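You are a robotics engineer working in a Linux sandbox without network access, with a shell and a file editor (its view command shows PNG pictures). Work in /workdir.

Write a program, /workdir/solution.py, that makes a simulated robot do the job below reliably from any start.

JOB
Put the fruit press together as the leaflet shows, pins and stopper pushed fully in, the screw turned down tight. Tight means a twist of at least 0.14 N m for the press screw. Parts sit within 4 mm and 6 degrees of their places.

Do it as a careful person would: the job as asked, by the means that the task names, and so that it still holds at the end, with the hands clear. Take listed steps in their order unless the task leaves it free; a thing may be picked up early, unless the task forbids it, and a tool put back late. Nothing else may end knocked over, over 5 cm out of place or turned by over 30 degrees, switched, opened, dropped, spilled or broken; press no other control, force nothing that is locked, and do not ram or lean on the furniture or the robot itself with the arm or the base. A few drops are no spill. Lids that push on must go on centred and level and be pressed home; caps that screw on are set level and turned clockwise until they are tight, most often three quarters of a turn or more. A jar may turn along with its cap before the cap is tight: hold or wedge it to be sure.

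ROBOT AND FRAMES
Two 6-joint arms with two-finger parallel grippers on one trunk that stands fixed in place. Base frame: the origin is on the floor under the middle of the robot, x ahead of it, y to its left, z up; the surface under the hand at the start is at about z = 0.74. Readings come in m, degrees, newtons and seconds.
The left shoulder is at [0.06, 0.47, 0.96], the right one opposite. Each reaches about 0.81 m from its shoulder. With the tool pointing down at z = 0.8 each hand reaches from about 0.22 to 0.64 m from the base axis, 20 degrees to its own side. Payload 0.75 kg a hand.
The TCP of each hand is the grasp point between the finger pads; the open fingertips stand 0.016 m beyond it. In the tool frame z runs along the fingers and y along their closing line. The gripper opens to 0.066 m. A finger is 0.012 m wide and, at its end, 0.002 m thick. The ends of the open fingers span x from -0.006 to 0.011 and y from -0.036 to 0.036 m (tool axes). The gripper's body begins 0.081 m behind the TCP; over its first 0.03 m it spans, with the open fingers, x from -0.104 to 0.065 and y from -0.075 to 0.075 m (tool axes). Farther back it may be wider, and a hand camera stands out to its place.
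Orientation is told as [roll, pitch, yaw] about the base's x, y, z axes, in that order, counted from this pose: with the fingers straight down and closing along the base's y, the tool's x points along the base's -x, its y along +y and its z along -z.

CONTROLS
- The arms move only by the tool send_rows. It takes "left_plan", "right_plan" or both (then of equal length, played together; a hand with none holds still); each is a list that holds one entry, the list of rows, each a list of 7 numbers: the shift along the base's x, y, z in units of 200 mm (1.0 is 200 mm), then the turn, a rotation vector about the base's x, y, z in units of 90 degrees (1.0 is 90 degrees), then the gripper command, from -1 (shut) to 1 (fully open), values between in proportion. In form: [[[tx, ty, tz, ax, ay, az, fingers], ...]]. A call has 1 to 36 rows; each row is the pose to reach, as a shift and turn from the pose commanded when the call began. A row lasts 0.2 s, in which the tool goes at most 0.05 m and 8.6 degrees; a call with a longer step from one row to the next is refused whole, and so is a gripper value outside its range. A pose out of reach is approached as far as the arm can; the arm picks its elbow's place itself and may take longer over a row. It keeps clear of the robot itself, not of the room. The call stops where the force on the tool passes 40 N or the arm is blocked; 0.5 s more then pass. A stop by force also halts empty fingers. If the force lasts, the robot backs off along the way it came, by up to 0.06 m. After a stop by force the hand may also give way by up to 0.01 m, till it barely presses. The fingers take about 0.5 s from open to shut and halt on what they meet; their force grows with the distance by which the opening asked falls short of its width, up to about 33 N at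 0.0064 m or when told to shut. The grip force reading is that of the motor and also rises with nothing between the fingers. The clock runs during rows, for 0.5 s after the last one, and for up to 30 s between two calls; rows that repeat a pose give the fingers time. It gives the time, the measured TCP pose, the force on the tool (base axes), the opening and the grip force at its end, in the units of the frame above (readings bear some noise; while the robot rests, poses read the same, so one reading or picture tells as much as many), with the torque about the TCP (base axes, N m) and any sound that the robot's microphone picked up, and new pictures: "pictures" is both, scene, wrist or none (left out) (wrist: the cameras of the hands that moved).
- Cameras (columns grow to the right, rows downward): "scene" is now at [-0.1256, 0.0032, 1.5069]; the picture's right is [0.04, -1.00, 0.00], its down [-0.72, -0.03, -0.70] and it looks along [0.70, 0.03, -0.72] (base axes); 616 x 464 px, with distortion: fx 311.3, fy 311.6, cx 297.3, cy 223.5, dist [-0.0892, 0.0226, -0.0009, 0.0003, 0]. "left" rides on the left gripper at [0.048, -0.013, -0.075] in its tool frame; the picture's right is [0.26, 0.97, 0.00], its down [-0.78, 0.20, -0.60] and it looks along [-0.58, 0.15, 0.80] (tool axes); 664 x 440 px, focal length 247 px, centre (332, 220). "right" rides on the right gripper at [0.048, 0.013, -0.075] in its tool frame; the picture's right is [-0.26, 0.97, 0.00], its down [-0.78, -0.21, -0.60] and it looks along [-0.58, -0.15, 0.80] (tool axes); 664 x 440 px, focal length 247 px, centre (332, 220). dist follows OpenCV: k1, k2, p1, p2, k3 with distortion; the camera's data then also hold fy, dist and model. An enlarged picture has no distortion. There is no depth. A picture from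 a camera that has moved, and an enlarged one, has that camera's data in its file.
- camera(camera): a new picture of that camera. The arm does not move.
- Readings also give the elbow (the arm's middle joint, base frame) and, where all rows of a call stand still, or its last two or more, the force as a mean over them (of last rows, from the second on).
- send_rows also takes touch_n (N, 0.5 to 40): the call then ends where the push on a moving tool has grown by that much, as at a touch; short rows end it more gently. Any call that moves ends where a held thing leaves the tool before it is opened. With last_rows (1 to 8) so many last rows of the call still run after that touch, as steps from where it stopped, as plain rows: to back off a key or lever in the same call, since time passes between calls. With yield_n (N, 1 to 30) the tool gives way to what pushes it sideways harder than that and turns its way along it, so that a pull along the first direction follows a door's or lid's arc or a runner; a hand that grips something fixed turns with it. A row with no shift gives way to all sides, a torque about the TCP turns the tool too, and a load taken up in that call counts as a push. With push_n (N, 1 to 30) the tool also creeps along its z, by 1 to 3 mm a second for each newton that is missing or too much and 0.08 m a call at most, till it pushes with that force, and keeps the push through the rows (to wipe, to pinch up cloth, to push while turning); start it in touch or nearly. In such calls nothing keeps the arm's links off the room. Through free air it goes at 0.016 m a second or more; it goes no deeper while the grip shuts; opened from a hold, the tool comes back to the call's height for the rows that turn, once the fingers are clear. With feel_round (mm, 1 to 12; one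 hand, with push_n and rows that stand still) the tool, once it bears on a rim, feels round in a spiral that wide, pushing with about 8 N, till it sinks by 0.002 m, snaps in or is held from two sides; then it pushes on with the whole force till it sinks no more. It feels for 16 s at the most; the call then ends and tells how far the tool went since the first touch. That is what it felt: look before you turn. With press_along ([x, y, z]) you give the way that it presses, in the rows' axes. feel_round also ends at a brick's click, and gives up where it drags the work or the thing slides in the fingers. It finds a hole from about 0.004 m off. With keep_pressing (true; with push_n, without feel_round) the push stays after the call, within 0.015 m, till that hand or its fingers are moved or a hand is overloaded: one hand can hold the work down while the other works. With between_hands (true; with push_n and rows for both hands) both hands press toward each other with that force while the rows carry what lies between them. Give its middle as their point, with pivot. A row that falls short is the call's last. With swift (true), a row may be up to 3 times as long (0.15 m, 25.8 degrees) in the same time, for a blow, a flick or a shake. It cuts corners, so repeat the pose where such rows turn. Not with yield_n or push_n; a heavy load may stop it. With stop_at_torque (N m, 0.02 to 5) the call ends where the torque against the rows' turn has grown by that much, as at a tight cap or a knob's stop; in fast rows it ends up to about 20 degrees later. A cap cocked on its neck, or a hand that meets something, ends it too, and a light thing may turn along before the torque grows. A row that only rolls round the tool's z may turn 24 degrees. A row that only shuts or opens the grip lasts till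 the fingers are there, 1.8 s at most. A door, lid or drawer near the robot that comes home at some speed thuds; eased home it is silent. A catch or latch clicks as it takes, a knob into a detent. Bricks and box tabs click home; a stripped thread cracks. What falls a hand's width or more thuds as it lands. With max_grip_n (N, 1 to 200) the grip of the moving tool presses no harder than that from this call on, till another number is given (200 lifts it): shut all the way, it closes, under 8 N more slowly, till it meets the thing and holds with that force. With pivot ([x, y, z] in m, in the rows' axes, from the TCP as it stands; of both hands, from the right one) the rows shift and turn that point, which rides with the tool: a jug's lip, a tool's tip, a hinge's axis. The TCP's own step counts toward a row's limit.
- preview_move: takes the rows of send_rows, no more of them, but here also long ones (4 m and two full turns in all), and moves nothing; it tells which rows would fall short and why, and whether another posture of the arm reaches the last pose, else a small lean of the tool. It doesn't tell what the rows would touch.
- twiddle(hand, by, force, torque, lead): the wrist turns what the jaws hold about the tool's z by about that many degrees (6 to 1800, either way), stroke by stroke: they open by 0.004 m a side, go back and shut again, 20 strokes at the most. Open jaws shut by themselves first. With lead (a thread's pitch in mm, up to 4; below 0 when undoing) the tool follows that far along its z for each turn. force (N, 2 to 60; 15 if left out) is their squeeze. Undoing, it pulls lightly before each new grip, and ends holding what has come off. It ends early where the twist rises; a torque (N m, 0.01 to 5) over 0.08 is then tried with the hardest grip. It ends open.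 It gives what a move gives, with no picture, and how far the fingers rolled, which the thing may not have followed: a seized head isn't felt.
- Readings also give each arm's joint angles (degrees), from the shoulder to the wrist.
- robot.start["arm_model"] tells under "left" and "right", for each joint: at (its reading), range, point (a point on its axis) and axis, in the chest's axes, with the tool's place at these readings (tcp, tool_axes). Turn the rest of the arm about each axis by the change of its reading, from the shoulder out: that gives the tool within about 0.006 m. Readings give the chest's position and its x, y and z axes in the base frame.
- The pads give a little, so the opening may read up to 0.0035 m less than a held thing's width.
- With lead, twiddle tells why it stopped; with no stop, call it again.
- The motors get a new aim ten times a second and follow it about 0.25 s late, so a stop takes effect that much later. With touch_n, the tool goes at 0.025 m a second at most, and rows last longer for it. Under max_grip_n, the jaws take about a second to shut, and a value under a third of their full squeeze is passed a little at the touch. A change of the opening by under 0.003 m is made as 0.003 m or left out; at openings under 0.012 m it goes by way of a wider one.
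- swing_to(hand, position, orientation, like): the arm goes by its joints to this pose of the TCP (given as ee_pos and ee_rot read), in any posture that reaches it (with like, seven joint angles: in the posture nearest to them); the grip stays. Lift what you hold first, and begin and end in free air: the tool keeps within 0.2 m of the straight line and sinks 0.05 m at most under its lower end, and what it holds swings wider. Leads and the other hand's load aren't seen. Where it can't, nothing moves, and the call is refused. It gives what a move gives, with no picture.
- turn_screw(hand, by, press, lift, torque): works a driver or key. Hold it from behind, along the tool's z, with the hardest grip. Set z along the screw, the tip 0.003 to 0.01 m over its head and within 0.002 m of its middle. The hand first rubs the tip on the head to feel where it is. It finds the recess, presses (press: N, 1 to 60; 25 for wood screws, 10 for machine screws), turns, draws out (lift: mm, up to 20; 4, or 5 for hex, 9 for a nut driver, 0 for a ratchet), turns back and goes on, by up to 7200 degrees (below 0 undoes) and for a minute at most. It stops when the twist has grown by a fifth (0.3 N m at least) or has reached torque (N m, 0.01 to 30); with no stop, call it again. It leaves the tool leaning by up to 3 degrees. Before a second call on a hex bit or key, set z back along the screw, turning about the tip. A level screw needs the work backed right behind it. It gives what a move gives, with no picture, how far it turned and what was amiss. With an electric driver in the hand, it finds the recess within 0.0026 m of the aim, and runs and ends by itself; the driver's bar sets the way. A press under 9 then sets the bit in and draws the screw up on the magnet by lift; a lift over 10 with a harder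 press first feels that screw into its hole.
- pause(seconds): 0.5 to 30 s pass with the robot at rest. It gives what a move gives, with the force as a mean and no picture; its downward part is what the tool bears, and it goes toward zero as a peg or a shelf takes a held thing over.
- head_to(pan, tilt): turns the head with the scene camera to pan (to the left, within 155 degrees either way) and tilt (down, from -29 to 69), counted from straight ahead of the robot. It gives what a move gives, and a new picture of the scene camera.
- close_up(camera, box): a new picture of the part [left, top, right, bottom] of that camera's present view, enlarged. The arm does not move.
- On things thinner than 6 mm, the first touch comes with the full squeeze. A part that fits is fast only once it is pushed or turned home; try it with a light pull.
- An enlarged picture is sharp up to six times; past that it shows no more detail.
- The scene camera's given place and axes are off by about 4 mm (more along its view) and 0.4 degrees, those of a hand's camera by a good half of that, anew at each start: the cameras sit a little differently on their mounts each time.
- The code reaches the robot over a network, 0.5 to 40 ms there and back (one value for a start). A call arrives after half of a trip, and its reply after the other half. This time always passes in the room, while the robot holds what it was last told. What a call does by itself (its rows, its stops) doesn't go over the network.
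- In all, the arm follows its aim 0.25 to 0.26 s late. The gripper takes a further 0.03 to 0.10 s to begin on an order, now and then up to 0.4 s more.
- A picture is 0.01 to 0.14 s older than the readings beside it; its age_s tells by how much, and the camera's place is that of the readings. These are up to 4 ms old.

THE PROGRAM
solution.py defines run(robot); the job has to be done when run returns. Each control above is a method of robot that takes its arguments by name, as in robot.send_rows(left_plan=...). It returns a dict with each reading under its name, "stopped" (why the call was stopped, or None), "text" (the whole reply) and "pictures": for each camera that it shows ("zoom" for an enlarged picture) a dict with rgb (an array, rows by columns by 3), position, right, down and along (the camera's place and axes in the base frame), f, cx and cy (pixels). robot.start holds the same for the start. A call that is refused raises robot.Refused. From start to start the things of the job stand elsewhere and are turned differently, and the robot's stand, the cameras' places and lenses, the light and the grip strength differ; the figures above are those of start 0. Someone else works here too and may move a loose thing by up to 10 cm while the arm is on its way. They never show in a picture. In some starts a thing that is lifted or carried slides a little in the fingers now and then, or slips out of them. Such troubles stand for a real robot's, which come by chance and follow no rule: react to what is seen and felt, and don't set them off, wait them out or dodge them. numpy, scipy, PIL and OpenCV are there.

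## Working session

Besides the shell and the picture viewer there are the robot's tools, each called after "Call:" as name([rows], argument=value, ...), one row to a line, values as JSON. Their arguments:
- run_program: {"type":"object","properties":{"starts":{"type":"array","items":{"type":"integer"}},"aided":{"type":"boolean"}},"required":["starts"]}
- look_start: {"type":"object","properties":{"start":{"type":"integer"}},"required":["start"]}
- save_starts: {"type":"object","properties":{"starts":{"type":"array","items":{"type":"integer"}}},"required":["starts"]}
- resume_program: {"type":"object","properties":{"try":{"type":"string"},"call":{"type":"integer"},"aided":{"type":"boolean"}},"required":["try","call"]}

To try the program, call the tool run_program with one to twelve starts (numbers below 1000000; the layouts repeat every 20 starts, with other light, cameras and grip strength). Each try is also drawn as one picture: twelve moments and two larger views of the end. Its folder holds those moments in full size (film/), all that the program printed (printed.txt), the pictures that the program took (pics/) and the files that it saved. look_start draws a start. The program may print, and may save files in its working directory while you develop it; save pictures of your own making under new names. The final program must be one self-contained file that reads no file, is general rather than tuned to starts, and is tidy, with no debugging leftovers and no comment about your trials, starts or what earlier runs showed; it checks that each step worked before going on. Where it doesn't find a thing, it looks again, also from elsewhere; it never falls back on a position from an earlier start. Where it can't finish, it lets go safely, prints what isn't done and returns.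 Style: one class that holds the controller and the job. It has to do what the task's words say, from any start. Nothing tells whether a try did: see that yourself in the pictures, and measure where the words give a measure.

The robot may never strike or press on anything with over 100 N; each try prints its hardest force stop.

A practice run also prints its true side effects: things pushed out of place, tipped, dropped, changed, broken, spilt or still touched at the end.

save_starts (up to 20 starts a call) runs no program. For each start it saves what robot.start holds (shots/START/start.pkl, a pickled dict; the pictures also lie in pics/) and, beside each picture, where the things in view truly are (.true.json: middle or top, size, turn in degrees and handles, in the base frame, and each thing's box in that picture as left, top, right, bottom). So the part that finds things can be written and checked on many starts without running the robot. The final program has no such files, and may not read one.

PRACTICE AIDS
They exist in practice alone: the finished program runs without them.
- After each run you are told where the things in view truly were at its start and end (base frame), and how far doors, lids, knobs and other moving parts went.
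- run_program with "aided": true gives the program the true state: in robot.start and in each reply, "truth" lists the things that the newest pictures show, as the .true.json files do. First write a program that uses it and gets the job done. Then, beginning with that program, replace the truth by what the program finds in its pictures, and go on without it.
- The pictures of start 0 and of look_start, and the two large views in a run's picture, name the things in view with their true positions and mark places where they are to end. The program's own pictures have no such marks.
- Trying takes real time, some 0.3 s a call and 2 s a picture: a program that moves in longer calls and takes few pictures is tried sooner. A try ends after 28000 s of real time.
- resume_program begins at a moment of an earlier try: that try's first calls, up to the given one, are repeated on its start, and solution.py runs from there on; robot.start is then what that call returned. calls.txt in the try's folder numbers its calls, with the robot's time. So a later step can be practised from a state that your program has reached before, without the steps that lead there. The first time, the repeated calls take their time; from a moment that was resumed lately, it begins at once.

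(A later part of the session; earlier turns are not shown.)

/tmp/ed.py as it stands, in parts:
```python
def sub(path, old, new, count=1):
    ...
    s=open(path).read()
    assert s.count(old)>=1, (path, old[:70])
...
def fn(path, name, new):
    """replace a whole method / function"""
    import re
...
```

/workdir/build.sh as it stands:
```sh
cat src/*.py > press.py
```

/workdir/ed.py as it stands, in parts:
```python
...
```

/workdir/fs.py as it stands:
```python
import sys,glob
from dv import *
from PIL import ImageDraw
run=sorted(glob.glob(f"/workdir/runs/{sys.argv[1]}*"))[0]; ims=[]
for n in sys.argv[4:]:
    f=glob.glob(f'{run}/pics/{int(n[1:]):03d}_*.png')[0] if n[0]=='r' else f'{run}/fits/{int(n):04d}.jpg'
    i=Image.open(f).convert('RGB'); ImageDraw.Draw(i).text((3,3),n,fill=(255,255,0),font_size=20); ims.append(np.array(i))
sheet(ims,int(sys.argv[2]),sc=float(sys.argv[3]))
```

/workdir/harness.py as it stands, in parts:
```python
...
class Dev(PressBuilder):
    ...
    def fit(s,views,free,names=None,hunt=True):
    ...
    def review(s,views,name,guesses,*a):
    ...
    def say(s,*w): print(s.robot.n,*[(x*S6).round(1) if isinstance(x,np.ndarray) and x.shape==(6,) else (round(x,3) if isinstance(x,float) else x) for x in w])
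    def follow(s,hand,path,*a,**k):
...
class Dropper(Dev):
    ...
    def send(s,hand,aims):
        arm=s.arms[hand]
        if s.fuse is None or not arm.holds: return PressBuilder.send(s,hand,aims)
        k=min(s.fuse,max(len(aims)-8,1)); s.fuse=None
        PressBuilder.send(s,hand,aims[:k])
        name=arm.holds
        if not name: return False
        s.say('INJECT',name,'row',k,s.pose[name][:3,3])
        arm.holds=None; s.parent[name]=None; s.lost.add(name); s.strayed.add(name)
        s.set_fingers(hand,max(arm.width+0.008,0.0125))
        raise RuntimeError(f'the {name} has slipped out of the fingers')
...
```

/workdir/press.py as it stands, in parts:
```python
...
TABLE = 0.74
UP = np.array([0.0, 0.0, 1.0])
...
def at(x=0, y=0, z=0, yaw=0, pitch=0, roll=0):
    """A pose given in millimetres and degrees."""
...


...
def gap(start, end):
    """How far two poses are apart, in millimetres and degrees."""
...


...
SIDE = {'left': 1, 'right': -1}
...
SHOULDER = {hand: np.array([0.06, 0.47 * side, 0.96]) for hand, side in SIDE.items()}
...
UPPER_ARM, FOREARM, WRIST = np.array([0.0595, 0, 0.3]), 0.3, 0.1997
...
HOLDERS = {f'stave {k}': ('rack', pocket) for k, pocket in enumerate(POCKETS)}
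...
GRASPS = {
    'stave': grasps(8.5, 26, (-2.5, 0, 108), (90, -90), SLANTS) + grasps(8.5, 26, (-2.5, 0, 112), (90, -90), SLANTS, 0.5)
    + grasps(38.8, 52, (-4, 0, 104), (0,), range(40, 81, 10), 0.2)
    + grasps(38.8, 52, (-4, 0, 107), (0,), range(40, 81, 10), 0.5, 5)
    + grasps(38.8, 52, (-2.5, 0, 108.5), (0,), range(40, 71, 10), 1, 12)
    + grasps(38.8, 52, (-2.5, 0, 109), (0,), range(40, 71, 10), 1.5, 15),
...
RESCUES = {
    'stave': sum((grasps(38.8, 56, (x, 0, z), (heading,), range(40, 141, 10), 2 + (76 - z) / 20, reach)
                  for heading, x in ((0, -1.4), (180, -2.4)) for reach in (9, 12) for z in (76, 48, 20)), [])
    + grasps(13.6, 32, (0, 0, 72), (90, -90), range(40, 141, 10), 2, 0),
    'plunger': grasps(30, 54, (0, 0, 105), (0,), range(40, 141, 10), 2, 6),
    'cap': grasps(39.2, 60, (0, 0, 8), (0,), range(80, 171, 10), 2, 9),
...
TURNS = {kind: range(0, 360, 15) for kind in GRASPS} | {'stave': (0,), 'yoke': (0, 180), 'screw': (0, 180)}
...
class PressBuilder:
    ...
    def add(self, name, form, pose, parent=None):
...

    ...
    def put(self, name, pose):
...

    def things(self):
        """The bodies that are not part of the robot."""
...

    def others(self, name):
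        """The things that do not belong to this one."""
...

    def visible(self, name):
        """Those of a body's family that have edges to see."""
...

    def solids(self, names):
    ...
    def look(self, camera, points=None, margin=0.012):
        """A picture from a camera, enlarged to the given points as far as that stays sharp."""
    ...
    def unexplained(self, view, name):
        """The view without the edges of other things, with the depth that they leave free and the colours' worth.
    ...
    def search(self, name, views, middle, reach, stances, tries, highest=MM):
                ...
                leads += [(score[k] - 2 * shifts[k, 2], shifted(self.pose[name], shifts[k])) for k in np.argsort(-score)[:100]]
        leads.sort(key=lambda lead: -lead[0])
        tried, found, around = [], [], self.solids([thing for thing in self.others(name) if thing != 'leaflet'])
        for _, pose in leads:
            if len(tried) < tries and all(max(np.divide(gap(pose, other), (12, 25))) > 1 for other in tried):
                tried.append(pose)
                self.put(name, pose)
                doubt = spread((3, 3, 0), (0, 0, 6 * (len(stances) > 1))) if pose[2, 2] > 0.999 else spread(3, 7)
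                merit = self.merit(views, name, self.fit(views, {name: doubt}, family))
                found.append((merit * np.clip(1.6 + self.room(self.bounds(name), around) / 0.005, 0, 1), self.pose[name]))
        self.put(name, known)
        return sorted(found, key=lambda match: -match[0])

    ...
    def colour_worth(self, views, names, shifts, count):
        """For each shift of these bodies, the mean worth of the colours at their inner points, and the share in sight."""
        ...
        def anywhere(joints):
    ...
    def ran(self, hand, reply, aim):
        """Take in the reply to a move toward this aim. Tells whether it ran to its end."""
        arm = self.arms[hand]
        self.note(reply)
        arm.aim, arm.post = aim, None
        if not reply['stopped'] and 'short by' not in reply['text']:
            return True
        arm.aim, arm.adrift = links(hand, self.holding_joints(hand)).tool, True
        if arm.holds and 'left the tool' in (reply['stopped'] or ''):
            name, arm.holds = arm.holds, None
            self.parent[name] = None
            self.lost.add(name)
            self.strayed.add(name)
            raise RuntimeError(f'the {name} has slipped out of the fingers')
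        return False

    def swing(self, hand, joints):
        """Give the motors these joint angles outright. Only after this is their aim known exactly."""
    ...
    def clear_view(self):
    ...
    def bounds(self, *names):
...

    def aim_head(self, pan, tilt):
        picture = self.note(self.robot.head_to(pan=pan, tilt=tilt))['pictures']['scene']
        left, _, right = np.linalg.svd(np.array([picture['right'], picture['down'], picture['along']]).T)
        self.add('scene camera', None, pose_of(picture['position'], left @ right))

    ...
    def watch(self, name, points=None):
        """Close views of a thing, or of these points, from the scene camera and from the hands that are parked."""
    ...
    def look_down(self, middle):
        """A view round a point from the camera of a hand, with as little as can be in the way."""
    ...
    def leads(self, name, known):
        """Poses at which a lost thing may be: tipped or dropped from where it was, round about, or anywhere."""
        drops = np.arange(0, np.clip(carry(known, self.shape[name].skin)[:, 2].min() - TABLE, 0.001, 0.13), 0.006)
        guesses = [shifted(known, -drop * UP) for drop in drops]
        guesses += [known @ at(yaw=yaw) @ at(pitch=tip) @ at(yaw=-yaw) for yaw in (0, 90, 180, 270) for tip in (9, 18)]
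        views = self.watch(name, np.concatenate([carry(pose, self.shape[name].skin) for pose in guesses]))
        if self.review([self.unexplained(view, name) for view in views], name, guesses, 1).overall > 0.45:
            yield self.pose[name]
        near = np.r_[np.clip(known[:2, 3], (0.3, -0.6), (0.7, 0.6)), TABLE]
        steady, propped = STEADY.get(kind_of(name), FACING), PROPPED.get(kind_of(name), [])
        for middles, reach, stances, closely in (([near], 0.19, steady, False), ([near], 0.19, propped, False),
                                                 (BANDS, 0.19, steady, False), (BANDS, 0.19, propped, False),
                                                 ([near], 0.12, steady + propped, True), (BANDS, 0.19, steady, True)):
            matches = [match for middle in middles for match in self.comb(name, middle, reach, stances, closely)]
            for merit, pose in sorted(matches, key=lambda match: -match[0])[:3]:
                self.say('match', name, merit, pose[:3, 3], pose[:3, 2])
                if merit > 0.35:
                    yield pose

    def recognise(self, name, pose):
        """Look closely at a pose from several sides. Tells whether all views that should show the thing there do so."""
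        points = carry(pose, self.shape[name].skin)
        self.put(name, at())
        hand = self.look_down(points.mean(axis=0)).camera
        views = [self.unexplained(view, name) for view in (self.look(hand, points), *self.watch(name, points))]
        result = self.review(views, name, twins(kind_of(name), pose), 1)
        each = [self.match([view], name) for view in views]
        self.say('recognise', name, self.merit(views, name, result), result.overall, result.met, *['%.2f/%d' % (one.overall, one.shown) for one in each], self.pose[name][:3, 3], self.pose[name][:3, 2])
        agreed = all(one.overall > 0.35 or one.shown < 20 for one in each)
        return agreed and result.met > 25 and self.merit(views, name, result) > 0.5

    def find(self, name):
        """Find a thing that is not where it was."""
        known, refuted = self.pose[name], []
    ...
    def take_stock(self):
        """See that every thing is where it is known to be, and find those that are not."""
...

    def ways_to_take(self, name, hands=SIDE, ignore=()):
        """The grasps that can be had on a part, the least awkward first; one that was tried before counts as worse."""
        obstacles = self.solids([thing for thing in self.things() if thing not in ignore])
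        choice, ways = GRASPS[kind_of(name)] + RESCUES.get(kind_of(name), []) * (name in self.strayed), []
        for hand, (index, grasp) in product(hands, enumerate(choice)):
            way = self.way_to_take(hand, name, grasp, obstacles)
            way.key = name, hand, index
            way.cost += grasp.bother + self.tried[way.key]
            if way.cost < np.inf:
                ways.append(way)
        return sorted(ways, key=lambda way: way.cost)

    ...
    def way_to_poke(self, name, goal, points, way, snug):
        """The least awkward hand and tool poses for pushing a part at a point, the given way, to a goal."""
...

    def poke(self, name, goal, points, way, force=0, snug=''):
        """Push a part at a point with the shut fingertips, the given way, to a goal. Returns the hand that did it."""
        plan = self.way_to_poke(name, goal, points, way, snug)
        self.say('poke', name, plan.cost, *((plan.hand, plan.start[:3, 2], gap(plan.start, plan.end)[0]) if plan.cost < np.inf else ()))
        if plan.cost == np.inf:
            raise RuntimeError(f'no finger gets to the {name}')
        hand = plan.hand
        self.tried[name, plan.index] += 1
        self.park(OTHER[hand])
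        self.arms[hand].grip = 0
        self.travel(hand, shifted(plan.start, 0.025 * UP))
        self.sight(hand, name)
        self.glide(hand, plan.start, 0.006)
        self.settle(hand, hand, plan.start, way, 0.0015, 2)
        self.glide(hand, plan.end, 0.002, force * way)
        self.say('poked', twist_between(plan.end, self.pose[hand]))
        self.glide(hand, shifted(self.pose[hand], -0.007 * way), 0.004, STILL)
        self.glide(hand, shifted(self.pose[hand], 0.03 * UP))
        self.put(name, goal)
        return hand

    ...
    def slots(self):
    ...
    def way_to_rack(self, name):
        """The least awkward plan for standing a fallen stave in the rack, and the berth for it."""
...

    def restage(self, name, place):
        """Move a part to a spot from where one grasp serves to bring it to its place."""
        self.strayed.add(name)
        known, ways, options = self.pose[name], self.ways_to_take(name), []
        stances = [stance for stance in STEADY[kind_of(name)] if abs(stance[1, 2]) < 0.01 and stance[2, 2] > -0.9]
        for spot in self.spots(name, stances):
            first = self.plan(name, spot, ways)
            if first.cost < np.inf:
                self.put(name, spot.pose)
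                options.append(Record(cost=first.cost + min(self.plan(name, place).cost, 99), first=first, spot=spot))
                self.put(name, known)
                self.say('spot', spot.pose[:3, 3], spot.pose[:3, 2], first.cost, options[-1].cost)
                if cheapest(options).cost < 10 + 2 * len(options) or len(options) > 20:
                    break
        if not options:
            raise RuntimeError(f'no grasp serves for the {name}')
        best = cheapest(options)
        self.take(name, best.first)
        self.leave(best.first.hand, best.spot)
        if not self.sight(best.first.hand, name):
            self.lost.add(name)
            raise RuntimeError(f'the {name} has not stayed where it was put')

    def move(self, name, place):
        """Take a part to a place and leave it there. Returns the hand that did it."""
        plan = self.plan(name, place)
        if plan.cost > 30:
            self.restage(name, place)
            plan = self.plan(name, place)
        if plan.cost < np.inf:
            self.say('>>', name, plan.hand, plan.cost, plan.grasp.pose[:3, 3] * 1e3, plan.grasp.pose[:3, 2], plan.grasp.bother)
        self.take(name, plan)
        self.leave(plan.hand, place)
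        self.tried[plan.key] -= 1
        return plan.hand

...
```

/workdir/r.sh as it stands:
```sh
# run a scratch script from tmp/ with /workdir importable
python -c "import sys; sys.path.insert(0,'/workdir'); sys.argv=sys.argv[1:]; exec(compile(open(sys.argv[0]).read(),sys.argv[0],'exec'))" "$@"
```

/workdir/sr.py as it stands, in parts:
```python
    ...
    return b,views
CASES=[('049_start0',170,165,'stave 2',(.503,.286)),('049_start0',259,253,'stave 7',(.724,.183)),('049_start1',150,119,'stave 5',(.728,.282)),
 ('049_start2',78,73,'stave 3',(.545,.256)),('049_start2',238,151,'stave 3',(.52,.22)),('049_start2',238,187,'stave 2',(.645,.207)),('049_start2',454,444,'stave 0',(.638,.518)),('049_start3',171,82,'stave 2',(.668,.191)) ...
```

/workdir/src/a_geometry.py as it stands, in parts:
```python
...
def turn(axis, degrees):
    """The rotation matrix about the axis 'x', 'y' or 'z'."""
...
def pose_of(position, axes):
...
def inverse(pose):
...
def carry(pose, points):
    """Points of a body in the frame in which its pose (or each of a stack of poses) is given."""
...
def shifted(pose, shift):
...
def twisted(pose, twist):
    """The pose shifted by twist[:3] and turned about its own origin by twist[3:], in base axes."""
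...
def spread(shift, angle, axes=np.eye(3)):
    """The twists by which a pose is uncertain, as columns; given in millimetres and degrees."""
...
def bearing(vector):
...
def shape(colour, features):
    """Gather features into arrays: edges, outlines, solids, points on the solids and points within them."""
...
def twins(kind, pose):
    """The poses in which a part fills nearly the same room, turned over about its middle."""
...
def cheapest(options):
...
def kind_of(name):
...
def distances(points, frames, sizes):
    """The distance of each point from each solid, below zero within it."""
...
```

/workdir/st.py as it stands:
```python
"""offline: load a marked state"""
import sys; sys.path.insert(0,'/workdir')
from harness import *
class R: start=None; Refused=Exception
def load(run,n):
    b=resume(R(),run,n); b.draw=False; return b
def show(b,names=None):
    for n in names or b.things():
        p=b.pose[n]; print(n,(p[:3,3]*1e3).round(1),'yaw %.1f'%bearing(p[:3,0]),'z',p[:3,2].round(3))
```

Call:
run_program(starts=[0,1,2,3])

```text
start 0: the program ran to its end; ended at 926 s after 332 calls; force stops 0; side effects: none; picture: runs/050_start0/film.png
truly, at the start (base frame, m): basket stave middle [0.6, 0.441, 0.801], turned -90.0 degrees; basket stave middle [0.6, 0.377, 0.801], turned -90.0 degrees; basket stave middle [0.6, 0.313, 0.801], turned -90.0 degrees; basket stave middle [0.6, 0.249, 0.801], turned -90.0 degrees; basket stave middle [0.66, 0.441, 0.801], turned -90.0 degrees; basket stave middle [0.66, 0.377, 0.801], turned -90.0 degrees; basket stave middle [0.66, 0.313, 0.801], turned -90.0 degrees; basket stave middle [0.66, 0.249, 0.801], turned -90.0 degrees; wide black hoop middle [0.382, 0.277, 0.753], turned -82.0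 degrees; narrow bright hoop middle [0.384, 0.468, 0.748], turned -107.0 degrees; press plunger middle [0.36, -0.065, 0.807], turned -67.0 degrees; thrust cap middle [0.468, -0.287, 0.75], turned -117.0 degrees; press yoke middle [0.565, -0.385, 0.856], turned 0.0 degrees; yoke pin middle [0.601, -0.213, 0.761], turned -90.0 degrees; yoke pin middle [0.601, -0.255, 0.761], turned -90.0 degrees; spout stopper middle [0.601, -0.297, 0.761], turned -90.0 degrees
truly, at the end (base frame, m): basket stave middle [0.6, 0.441, 0.801], turned -90.0 degrees; basket stave middle [0.6, 0.377, 0.801], turned -90.0 degrees; basket stave middle [0.6, 0.313, 0.801], turned -90.0 degrees; basket stave middle [0.6, 0.249, 0.801], turned -90.0 degrees; basket stave middle [0.66, 0.441, 0.801], turned -90.0 degrees; basket stave middle [0.66, 0.377, 0.801], turned -90.0 degrees; basket stave middle [0.66, 0.313, 0.801], turned -90.0 degrees; basket stave middle [0.66, 0.249, 0.801], turned -90.0 degrees; wide black hoop middle [0.382, 0.277, 0.753], turned -82.0 degrees; narrow bright hoop middle [0.384, 0.468, 0.748], turned -107.0 degrees; press plunger middle [0.586, 0.05, 0.843], turned -136.0 degrees; thrust cap middle [0.585, 0.051, 0.909], turned -38.0 degrees; press yoke middle [0.477, -0.632, 0.847], turned 106.0 degrees; yoke pin middle [0.601, -0.213, 0.761], turned -90.0 degrees; yoke pin middle [0.601, -0.255, 0.761], turned -90.0 degrees; spout stopper middle [0.601, -0.297, 0.761], turned -90.0 degrees
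/workdir/press.py:975: RuntimeWarning: Mean of empty slice.
  return np.concatenate(worth, axis=1).mean(axis=1)
  ret = um.true_divide(

start 1: the program ran to its end; ended at 415 s after 224 calls; force stops 0; side effects: pr yoke is still touched; picture: runs/050_start1/film.png
truly, at the start (base frame, m): basket stave middle [0.6, 0.441, 0.801], turned -90.0 degrees; basket stave middle [0.6, 0.377, 0.801], turned -90.0 degrees; basket stave middle [0.6, 0.313, 0.801], turned -90.0 degrees; basket stave middle [0.6, 0.249, 0.801], turned -90.0 degrees; basket stave middle [0.66, 0.441, 0.801], turned -90.0 degrees; basket stave middle [0.66, 0.377, 0.801], turned -90.0 degrees; basket stave middle [0.66, 0.313, 0.801], turned -90.0 degrees; basket stave middle [0.66, 0.249, 0.801], turned -90.0 degrees; wide black hoop middle [0.403, 0.271, 0.753], turned -79.0 degrees; narrow bright hoop middle [0.389, 0.448, 0.748], turned -86.0 degrees; press plunger middle [0.443, -0.168, 0.807], turned -73.0 degrees; thrust cap middle [0.536, -0.295, 0.75], turned -85.0 degrees; press yoke middle [0.565, -0.385, 0.856], turned 0.0 degrees; yoke pin middle [0.601, -0.213, 0.761], turned -90.0 degrees; yoke pin middle [0.601, -0.255, 0.761], turned -90.0 degrees; spout stopper middle [0.601, -0.297, 0.761], turned -90.0 degrees
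truly, at the end (base frame, m): basket stave middle [0.6, 0.441, 0.801], turned -90.0 degrees; basket stave middle [0.6, 0.377, 0.801], turned -90.0 degrees; basket stave middle [0.6, 0.313, 0.801], turned -90.0 degrees; basket stave middle [0.6, 0.249, 0.801], turned -90.0 degrees; basket stave middle [0.66, 0.441, 0.801], turned -90.0 degrees; basket stave middle [0.66, 0.377, 0.801], turned -90.0 degrees; basket stave middle [0.66, 0.313, 0.801], turned -90.0 degrees; basket stave middle [0.66, 0.249, 0.801], turned -90.0 degrees; wide black hoop middle [0.403, 0.271, 0.753], turned -79.0 degrees; narrow bright hoop middle [0.389, 0.448, 0.748], turned -86.0 degrees; press plunger middle [0.584, 0.05, 0.843], turned -74.0 degrees; thrust cap middle [0.584, 0.05, 0.909], turned 19.0 degrees; press yoke middle [0.582, -0.38, 1.0], turned 4.0 degrees; yoke pin middle [0.601, -0.213, 0.761], turned -90.0 degrees; yoke pin middle [0.601, -0.255, 0.761], turned -90.0 degrees; spout stopper middle [0.601, -0.297, 0.761], turned -90.0 degrees

start 2: the program ran to its end; ended at 908 s after 332 calls; force stops 0; side effects: pr yoke on the floor; picture: runs/050_start2/film.png
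truly, at the start (base frame, m): basket stave middle [0.6, 0.441, 0.801], turned -90.0 degrees; basket stave middle [0.6, 0.377, 0.801], turned -90.0 degrees; basket stave middle [0.6, 0.313, 0.801], turned -90.0 degrees; basket stave middle [0.6, 0.249, 0.801], turned -90.0 degrees; basket stave middle [0.66, 0.441, 0.801], turned -90.0 degrees; basket stave middle [0.66, 0.377, 0.801], turned -90.0 degrees; basket stave middle [0.66, 0.313, 0.801], turned -90.0 degrees; basket stave middle [0.66, 0.249, 0.801], turned -90.0 degrees; wide black hoop middle [0.388, 0.176, 0.753], turned -123.0 degrees; narrow bright hoop middle [0.369, 0.376, 0.748], turned -92.0 degrees; press plunger middle [0.479, -0.166, 0.807], turned -107.0 degrees; thrust cap middle [0.51, -0.297, 0.75], turned -98.0 degrees; press yoke middle [0.565, -0.385, 0.856], turned 0.0 degrees; yoke pin middle [0.601, -0.213, 0.761], turned -90.0 degrees; yoke pin middle [0.595, -0.256, 0.761], turned -85.0 degrees; spout stopper middle [0.601, -0.297, 0.761], turned -90.0 degrees
truly, at the end (base frame, m): basket stave middle [0.6, 0.441, 0.801], turned -90.0 degrees; basket stave middle [0.6, 0.377, 0.801], turned -90.0 degrees; basket stave middle [0.6, 0.313, 0.801], turned -90.0 degrees; basket stave middle [0.6, 0.249, 0.801], turned -90.0 degrees; basket stave middle [0.66, 0.441, 0.801], turned -90.0 degrees; basket stave middle [0.66, 0.377, 0.801], turned -90.0 degrees; basket stave middle [0.66, 0.313, 0.801], turned -90.0 degrees; basket stave middle [0.66, 0.249, 0.801], turned -90.0 degrees; wide black hoop middle [0.388, 0.176, 0.753], turned -123.0 degrees; narrow bright hoop middle [0.369, 0.376, 0.748], turned -92.0 degrees; press plunger middle [0.585, 0.05, 0.843], turned 154.0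 degrees; thrust cap middle [0.585, 0.05, 0.909], turned 37.0 degrees; press yoke middle [0.519, -0.701, 0.105], turned -84.0 degrees; yoke pin middle [0.601, -0.213, 0.761], turned -90.0 degrees; yoke pin middle [0.595, -0.256, 0.761], turned -85.0 degrees; spout stopper middle [0.601, -0.297, 0.761], turned -90.0 degrees

start 3: the program ran to its end; ended at 813 s after 291 calls; force stops 0; side effects: none; picture: runs/050_start3/film.png
truly, at the start (base frame, m): basket stave middle [0.6, 0.441, 0.801], turned -90.0 degrees; basket stave middle [0.6, 0.377, 0.801], turned -90.0 degrees; basket stave middle [0.6, 0.313, 0.801], turned -90.0 degrees; basket stave middle [0.6, 0.249, 0.801], turned -90.0 degrees; basket stave middle [0.66, 0.441, 0.801], turned -90.0 degrees; basket stave middle [0.66, 0.377, 0.801], turned -90.0 degrees; basket stave middle [0.66, 0.313, 0.801], turned -90.0 degrees; basket stave middle [0.66, 0.249, 0.801], turned -90.0 degrees; wide black hoop middle [0.383, 0.272, 0.753], turned -95.0 degrees; narrow bright hoop middle [0.411, 0.489, 0.748], turned -72.0 degrees; press plunger middle [0.389, -0.122, 0.807], turned -84.0 degrees; thrust cap middle [0.433, -0.251, 0.75], turned -109.0 degrees; press yoke middle [0.565, -0.385, 0.856], turned 0.0 degrees; yoke pin middle [0.601, -0.213, 0.761], turned -90.0 degrees; yoke pin middle [0.601, -0.255, 0.761], turned -90.0 degrees; spout stopper middle [0.601, -0.297, 0.761], turned -90.0 degrees
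truly, at the end (base frame, m): basket stave middle [0.6, 0.441, 0.801], turned -90.0 degrees; basket stave middle [0.6, 0.377, 0.801], turned -90.0 degrees; basket stave middle [0.6, 0.313, 0.801], turned -90.0 degrees; basket stave middle [0.6, 0.249, 0.801], turned -90.0 degrees; basket stave middle [0.66, 0.441, 0.801], turned -90.0 degrees; basket stave middle [0.66, 0.377, 0.801], turned -90.0 degrees; basket stave middle [0.66, 0.313, 0.801], turned -90.0 degrees; basket stave middle [0.66, 0.249, 0.801], turned -90.0 degrees; wide black hoop middle [0.383, 0.272, 0.753], turned -95.0 degrees; narrow bright hoop middle [0.411, 0.489, 0.748], turned -72.0 degrees; press plunger middle [0.315, -0.136, 0.774], turned -125.0 degrees; thrust cap middle [0.433, -0.251, 0.75], turned -109.0 degrees; press yoke middle [0.565, -0.385, 0.856], turned 0.0 degrees; yoke pin middle [0.601, -0.213, 0.761], turned -90.0 degrees; yoke pin middle [0.601, -0.255, 0.761], turned -90.0 degrees; spout stopper middle [0.601, -0.297, 0.761], turned -90.0 degrees
```

```bash
cd /workdir && for d in runs/050_*; do cp $d/out.txt $d/printed.txt; echo == $d; grep -E "Mishap|INJECT|STOP|Not done|recognise|spot|>>|MARK [pcys]|SKIP|Error|stock" $d/out.txt | cut -c1-150 | uniq -c | sed 's/^ *1 //' | head -40; done
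```

```text
== runs/050_start0
47 >> plunger left 0.0 [  0.   0. 124.] [ 0.77  0.   -0.64] 0.0
58 INJECT plunger row 7 [ 0.38 -0.02  0.81]
Mishap: the plunger has slipped out of the fingers.
77 recognise plunger 0.699 0.699 403.523 0.72/195 0.67/189 0.68/190 [ 0.36 -0.02  0.74] [ 0. -0.  1.]
81 >> plunger left 0.0 [  0.   0. 124.] [ 0.87  0.   -0.5 ] 0.0
== MARK plunger 117 t 224.0 cpu 97
121 >> cap right 2.446 [-3.86  0.   19.29] [ 0.77  0.   -0.64] 0.0
134 INJECT cap row 5 [ 0.49 -0.24  0.78]
Mishap: the cap has slipped out of the fingers.
150 recognise cap 0.456 0.456 67.27 0.25/41 0.43/51 0.60/52 [ 0.48 -0.24  0.74] [0.02 0.02 1.  ]
160 recognise cap 0.503 0.503 75.096 0.49/42 0.53/52 0.44/51 [ 0.48 -0.24  0.74] [0.03 0.02 1.  ]
164 >> cap right 5.341 [-3.86  0.   19.29] [ 0.77  0.   -0.64] 0.0
== MARK cap 195 t 363.4 cpu 130
203 stock plunger 0.833 553.0
203 >> yoke right 0.0 [  0.    0.  211.6] [-0.42  0.91 -0.  ] 0.0
217 INJECT yoke row 6 [ 0.58 -0.36  0.88]
Mishap: the yoke has slipped out of the fingers.
Mishap: the right arm has no free way.
      2 Mishap: the yoke is not found.
Not done: stave 0, stave 1, stave 2, stave 3, stave 4, stave 5, stave 6, stave 7, wide hoop, narrow hoop, yoke, pin 0, pin 1, screw, stopper, tighteni
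== runs/050_start1
47 >> plunger right 0.313 [  0.   0. 124.] [ 0.94  0.   -0.34] 0.0
58 INJECT plunger row 1 [ 0.44 -0.16  0.78]
Mishap: the plunger has slipped out of the fingers.
75 recognise plunger 0.559 0.559 368.987 0.64/194 0.35/230 0.69/232 [ 0.45 -0.14  0.74] [ 0. -0.  1.]
90 recognise plunger 0.703 0.703 464.122 0.72/192 0.72/230 0.67/232 [ 0.45 -0.15  0.74] [0. 0. 1.]
95 >> plunger left 0.023 [  0.   0. 124.] [ 0.94  0.   -0.34] 0.0
== MARK plunger 134 t 262.1 cpu 119
138 >> cap right 2.628 [-3.86  0.   19.29] [ 0.77  0.   -0.64] 0.0
150 INJECT cap row 5 [ 0.53 -0.29  0.81]
Mishap: the cap has slipped out of the fingers.
165 recognise cap 0.542 0.542 77.9 0.41/37 0.56/52 0.58/51 [ 0.53 -0.29  0.74] [-0.02  0.02  1.  ]
169 >> cap right 7.865 [-3.86  0.   19.29] [ 0.77  0.   -0.64] 0.0
== MARK cap 202 t 378.1 cpu 146
210 stock plunger 0.835 554.0
210 >> yoke right 0.0 [  0.    0.  211.6] [-0.42  0.91 -0.  ] 0.0
223 INJECT yoke row 6 [ 0.57 -0.37  0.89]
Mishap: the yoke has slipped out of the fingers.
      3 Mishap: the right arm has no free way.
Not done: stave 0, stave 1, stave 2, stave 3, stave 4, stave 5, stave 6, stave 7, wide hoop, narrow hoop, yoke, pin 0, pin 1, screw, stopper, tighteni
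== runs/050_start2
49 stock pin 1 0.755 155.898
52 >> plunger right 0.339 [  0.   0. 124.] [ 0.94  0.   -0.34] 0.0
64 INJECT plunger row 16 [ 0.42 -0.05  0.86]
Mishap: the plunger has slipped out of the fingers.
83 recognise plunger 0.591 0.591 177.445 0.55/171 0.63/125 0.00/0 [ 0.39 -0.02  0.79] [-0.93 -0.19 -0.3 ]
88 >> plunger left 2.3 [ -6.26  -0.   104.07] [ 0.98  0.   -0.17] 2.3
== MARK plunger 128 t 246.8 cpu 101
132 >> cap right 2.635 [-3.86  0.   19.29] [ 0.77  0.   -0.64] 0.0
145 INJECT cap row 3 [ 0.52 -0.26  0.77]
Mishap: the cap has slipped out of the fingers.
161 recognise cap 0.622 0.622 86.539 0.59/33 0.62/52 0.54/51 [ 0.52 -0.26  0.74] [-0.   -0.04  1.  ]
165 >> cap right 4.058 [-4.9   0.   18.52] [ 0.87  0.   -0.5 ] 0.0
== MARK cap 196 t 367.4 cpu 126
204 stock plunger 0.836 553.0
204 >> yoke right 0.0 [  0.    0.  211.6] [-0.42  0.91 -0.  ] 0.0
217 INJECT yoke row 6 [ 0.58 -0.37  0.89]
Mishap: the yoke has slipped out of the fingers.
Mishap: the right arm has no free way.
      2 Mishap: the yoke is not found.
Not done: stave 0, stave 1, stave 2, stave 3, stave 4, stave 5, stave 6, stave 7, wide hoop, narrow hoop, yoke, pin 0, pin 1, screw, stopper, tighteni
== runs/050_start3
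47 >> plunger left 0.0 [  0.   0. 124.] [ 0.77  0.   -0.64] 0.0
58 INJECT plunger row 4 [ 0.48 -0.06  0.82]
Mishap: the plunger has slipped out of the fingers.
78 recognise plunger 0.454 0.454 174.22 0.38/176 0.26/67 0.62/137 [ 0.32 -0.07  0.79] [-0.1  -0.95 -0.3 ]
90 recognise plunger 0.255 0.364 177.305 0.31/226 0.41/175 0.42/82 [ 0.32 -0.09  0.79] [0.1  0.94 0.32]
Mishap: the plunger is not found.
149 recognise plunger 0.423 0.423 145.773 0.45/174 0.14/34 0.45/134 [ 0.32 -0.07  0.79] [-0.1  -0.95 -0.31]
161 recognise plunger 0.28 0.37 178.757 0.33/226 0.38/175 0.45/79 [ 0.32 -0.09  0.79] [0.1  0.94 0.32]
166 recognise plunger 0.322 0.322 124.438 0.19/177 0.55/73 0.36/132 [ 0.32 -0.07  0.79] [-0.12 -0.96 -0.26]
213 recognise plunger 0.384 0.384 149.122 0.15/177 0.40/74 0.66/133 [ 0.32 -0.07  0.79] [-0.11 -0.95 -0.28]
Mishap: the plunger is not found.
231 recognise plunger 0.497 0.497 170.0 0.62/173 0.71/35 0.23/130 [ 0.32 -0.07  0.8 ] [-0.1  -0.94 -0.32]
243 recognise plunger 0.252 0.252 93.945 0.21/177 0.15/63 0.38/128 [ 0.32 -0.06  0.79] [-0.15 -0.98 -0.15]
248 recognise plunger 0.259 0.386 186.913 0.31/226 0.46/175 0.41/79 [ 0.32 -0.09  0.79] [0.1  0.94 0.32]
Mishap: the plunger is not found.
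Not done: stave 0, stave 1, stave 2, stave 3, stave 4, stave 5, stave 6, stave 7, wide hoop, narrow hoop, plunger, cap, yoke, pin 0, pin 1, screw, sto
```

```bash
cd /workdir && python fs.py 050_start3 3 0.6 76 77 78 147 148 149 229 230 231
```

```text
(no output)
```

View /workdir/tmp/m.png

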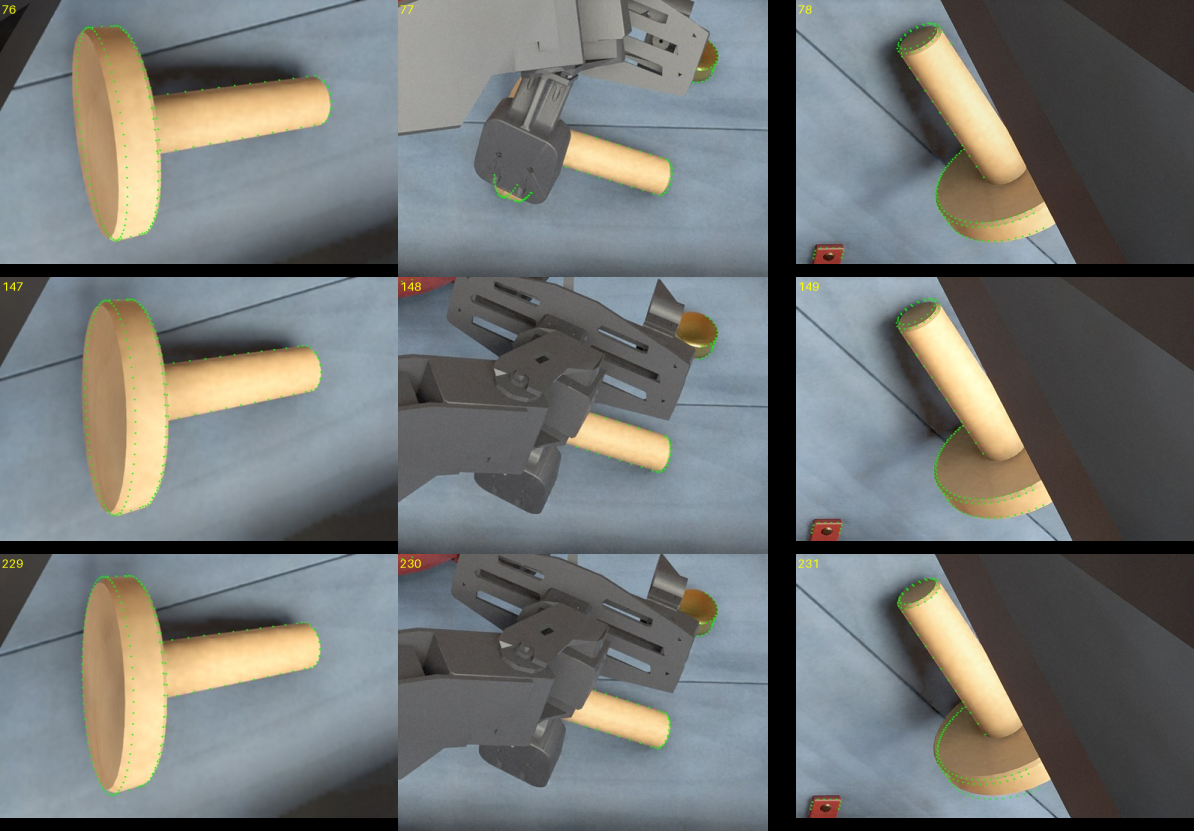

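```bash
cd /workdir && cat > tmp/e1.py <<'EOF'
from ed import *
fn('c','match','''
    def match(self, views, name, leeway=0):
        """How well a body meets the views where it is known to be, give or take so many millimetres."""
        pose = self.pose[name]
        result = self.fit(views, {name: spread(leeway + 0.01, leeway / 3 + 0.01)}, self.visible(name), hunt=leeway > 0)
        self.put(name, pose)
        return result
''')
sub('c',"        return np.concatenate(worth, axis=1).mean(axis=1)","        return np.concatenate(worth, axis=1).sum(axis=1) / (1 + sum(part.shape[1] for part in worth))")
fn('c','merit','''
    def merit(self, views, name, results):
        """How well a thing, fitted with these results, accounts for the edges and colours of the views."""
        met, shown = np.sum([(result.met, result.shown) for result in results], axis=0)
        worth, share = self.colour_worth(views, self.visible(name), np.zeros((1, 3)), 40)[:, 0]
        return met / max(shown + 3, 40) * (np.clip(0.6 + 0.6 * worth / share, 0, 1) if share else 1)
''')
sub('c',"self.merit(views, name, self.fit(views, {name: doubt}, family))","self.merit(views, name, [self.fit(views, {name: doubt}, family)])")
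fn('e','recognise','''
    def recognise(self, name, pose):
        """Look closely at a pose from several sides. Tells whether all views that should show the thing do so."""
        points = carry(pose, self.shape[name].skin)
        self.clear_view()
        self.put(name, at())
        views = [self.look('scene', points)]
        views += [self.look(self.look_down(points.mean(axis=0)).camera, points), *self.watch(name, points)[1:]]
        views = [self.unexplained(view, name) for view in views]
        self.review(views, name, twins(kind_of(name), pose), 1)
        each = [self.match([view], name, 1) for view in views]
        self.say('recognise', name, self.merit(views, name, each), *['%.2f/%d' % (one.overall, one.shown) for one in each], self.pose[name][:3, 3], self.pose[name][:3, 2])
        return self.merit(views, name, each) > 0.48 and all(one.overall > 0.35 or one.shown < 25 for one in each)
''')
sub('e','''        drops = np.arange(0, np.clip(carry(known, self.shape[name].skin)[:, 2].min() - TABLE, 0.001, 0.13), 0.006)
        guesses = [shifted(known, -drop * UP) for drop in drops]
''','''        guesses = [known] + [shifted(self.grounded(name, known), rise * UP) for rise in np.arange(0, 0.13, 0.006)]
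''')
sub('e','''"""Poses at which a lost thing may be: tipped or dropped from where it was, round about, or anywhere."""''','''"""Poses at which a lost thing may be: tipped, or fallen straight down, or round about, or anywhere."""''')
sub('e','''    def aim_head(self''','''    def grounded(self, name, pose):
        """The pose of a thing that has sunk from this one down to the table."""
        return shifted(pose, (TABLE - carry(pose, self.shape[name].skin)[:, 2].min()) * UP)

    def aim_head(self''')
sub('d','''            self.parent[name] = None
            self.lost.add(name)
            self.strayed.add(name)
            raise RuntimeError(f'the {name} has slipped out of the fingers')
        return False
''','''            self.parent[name] = None
            self.put(name, self.grounded(name, self.pose[name]))
            self.lost.add(name)
            self.strayed.add(name)
            raise RuntimeError(f'the {name} has slipped out of the fingers')
        return False
''')
sub('f','''    def ways_to_take(self, name, hands=SIDE, ignore=()):''','''    def grasps_on(self, name):
        return GRASPS[kind_of(name)] + RESCUES.get(kind_of(name), []) * (name in self.strayed)

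    def ways_to_take(self, name, hands=SIDE, ignore=()):''')
sub('f','''        obstacles = self.solids([thing for thing in self.things() if thing not in ignore])
        choice, ways = GRASPS[kind_of(name)] + RESCUES.get(kind_of(name), []) * (name in self.strayed), []
        for hand, (index, grasp) in product(hands, enumerate(choice)):''','''        obstacles, ways = self.solids([thing for thing in self.things() if thing not in ignore]), []
        for hand, (index, grasp) in product(hands, enumerate(self.grasps_on(name))):''')
sub('f','''    def poke(self, name, goal, points, way, force=0, snug=''):''','''    def shoves(self, name):
        """Pushes that slide a part along the table: at which point, which way, and the move that should follow."""
        points, around = self.bounds(name), self.solids(self.others(name))
        middle = pose_of(points.mean(axis=0), np.eye(3))
        levers, least = (points - middle[:3, 3]) * (1, 1, 0), min(self.room(points, around), 0) - 0.0015
        inertia = 0.6 * (levers ** 2).sum(axis=1).mean()
        for heading, share in product(range(0, 360, 30), (0, -0.7, 0.7)):
            way, across, _ = turn('z', heading + bearing(self.pose[name][:3, 2])).T
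            aside = levers @ across
            met = np.argsort(levers @ way + 2 * abs(aside - share * aside.max()))[:4]
            point, lever = points[met].mean(axis=0), levers[met].mean(axis=0)
            point[2] = max(point[2], TABLE + 0.008)
            shift = (inertia * way + (lever @ way) * lever) / (inertia + lever @ lever)
            twist, move = np.r_[shift, np.cross(lever, shift) / inertia], None
            for length in (0.012, 0.024, 0.036):
                farther = twisted(middle, length * twist) @ inverse(middle)
                if self.room(carry(farther, points), around) < least:
                    break
                move = farther
            if move is not None:
                yield point, way, move

    def shove(self, name):
        """Push a part toward more room and easier reach. Tells whether a finger could get to it."""
        tools = self.pose[name] @ np.array([at(yaw=yaw) @ grasp.pose for grasp in self.grasps_on(name)
                                            for yaw in TURNS[kind_of(name)]])
        tools = tools[(abs(tools[:, 2, 1]) < 0.3) & (tools[:, 2, 2] < -0.4)]
        wrists = tools[:, :3, 3] - WRIST * tools[:, :3, 2] if len(tools) else self.bounds(name)
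        posts = np.array([SHOULDER[hand] + (0, 0.08 * side, 0.15) for hand, side in SIDE.items()])
        around, options = self.solids(self.others(name)), []
        for point, way, move in self.shoves(name):
            reach = np.linalg.norm(carry(move, wrists)[:, None] - posts, axis=2).min()
            room = distances(carry(move, self.bounds(name)), *around).min()
            key = name, *np.round(point / 0.02), *np.round(2 * way)
            options.append(Record(cost=max(reach, 0.5) - min(room, 0.03) / 2 + 0.03 * self.tried[key], key=key,
                                  push=(move @ self.pose[name], [point], way)))
        for option in sorted(options, key=lambda option: option.cost):
            if self.way_to_poke(name, *option.push, '').cost < 40:
                self.say('shove', name, option.cost, option.push[1][0], option.push[2])
                self.tried[option.key] += 1
                self.poke(name, *option.push)
                return True
        return False

    def poke(self, name, goal, points, way, force=0, snug=''):''')
sub('g','''    def restage(self, name, place):
        """Move a part to a spot from where one grasp serves to bring it to its place."""
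        self.strayed.add(name)
''','''    def work_free(self, name):
        """Push a part about until there is a fair grasp on it."""
        self.strayed.add(name)
        for _ in range(8):
            if cheapest(self.ways_to_take(name)).cost < 25 or not self.shove(name):
                return
            self.lost.add(name)
            self.take_stock()

    def restage(self, name, place):
        """Move a part to a spot from where one grasp serves to bring it to its place."""
        self.strayed.add(name)
''')
sub('g','''        plan = self.plan(name, place)
        if plan.cost > 30:
            self.restage(name, place)
            plan = self.plan(name, place)
''','''        plan = self.plan(name, place)
        if plan.cost > 30:
            self.work_free(name)
            plan = self.plan(name, place)
        if plan.cost > 30:
            self.restage(name, place)
            plan = self.plan(name, place)
''')
sub('g','''        """Move a part to a spot from where one grasp serves to bring it to its place."""
        self.strayed.add(name)
''','''        """Move a part to a spot from where one grasp serves to bring it to its place."""
''')
sub('g','''        self.strayed.add(name)
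        hand = self.move(name, self.way_to_rack(name).berth)''','''        self.work_free(name)
        hand = self.move(name, self.way_to_rack(name).berth)''')
EOF
sh r.sh tmp/e1.py; sh build.sh
sed -i "s/arm.holds=None; s.parent\[name\]=None; s.lost.add(name)/arm.holds=None; s.parent[name]=None; s.put(name,s.grounded(name,s.pose[name])); s.lost.add(name)/" harness.py
cat > tmp/t4.py <<'EOF'
from st import *
for run,n,name in (('049_start0',259,'stave 7'),('049_start1',150,'stave 5')):
    b=load(run,n); b.say=lambda *a:print(*a) if a[0]=='shove' else None
    free=[s for s in b.slots() if all(gap(s.pose,p.pose)[0]>8 for p in b.done.values())]
    for k,slot in zip([s for s in HOLDERS if 'stave' in s and s not in b.done and s!=name],free): b.put(k,slot.pose); b.done[k]=slot
    def poke(name,goal,*a): b.put(name,goal); print('   ->',carry(goal,np.array([[0,0,.0575]]))[0].round(3),round(bearing(goal[:3,2])),flush=True)
    b.poke=poke; b.take_stock=lambda:None; t=time.time()
    b.work_free(name); print(b.way_to_rack(name).cost,time.time()-t)
EOF
sh r.sh tmp/t4.py
```

```text
shove stave 7 0.6726296427795264 [0.71 0.24 0.75] [-0.45 -0.89  0.  ]
   -> [0.72 0.16 0.75] 111
shove stave 7 0.6477708109693376 [0.71 0.21 0.75] [-0.62 -0.78  0.  ]
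   -> [0.72 0.14 0.75] 134
shove stave 7 0.6484614067084441 [0.69 0.18 0.75] [-0.28 -0.96  0.  ]
   -> [0.72 0.13 0.75] 141
inf 9.53136658668518
shove stave 5 0.635630233394594 [0.72 0.33 0.75] [-0.18 -0.98  0.  ]
   -> [0.71 0.25 0.75] -68
shove stave 5 0.6326370592554554 [0.72 0.29 0.75] [-0.13 -0.99  0.  ]
   -> [0.71 0.21 0.75] -64
shove stave 5 0.6341035630241939 [0.71 0.26 0.75] [-0.08 -1.    0.  ]
   -> [0.71 0.19 0.75] -62
shove stave 5 0.6371432260324067 [0.71 0.23 0.75] [-0.04 -1.    0.  ]
   -> [0.71 0.15 0.75] -59
shove stave 5 0.6300096307570031 [0.7  0.2  0.75] [-0.49 -0.87  0.  ]
   -> [0.71 0.14 0.75] -53
shove stave 5 0.6356204424453271 [0.71 0.19 0.75] [ 0.13 -0.99  0.  ]
   -> [0.72 0.13 0.75] -52
inf 11.384271144866943
```

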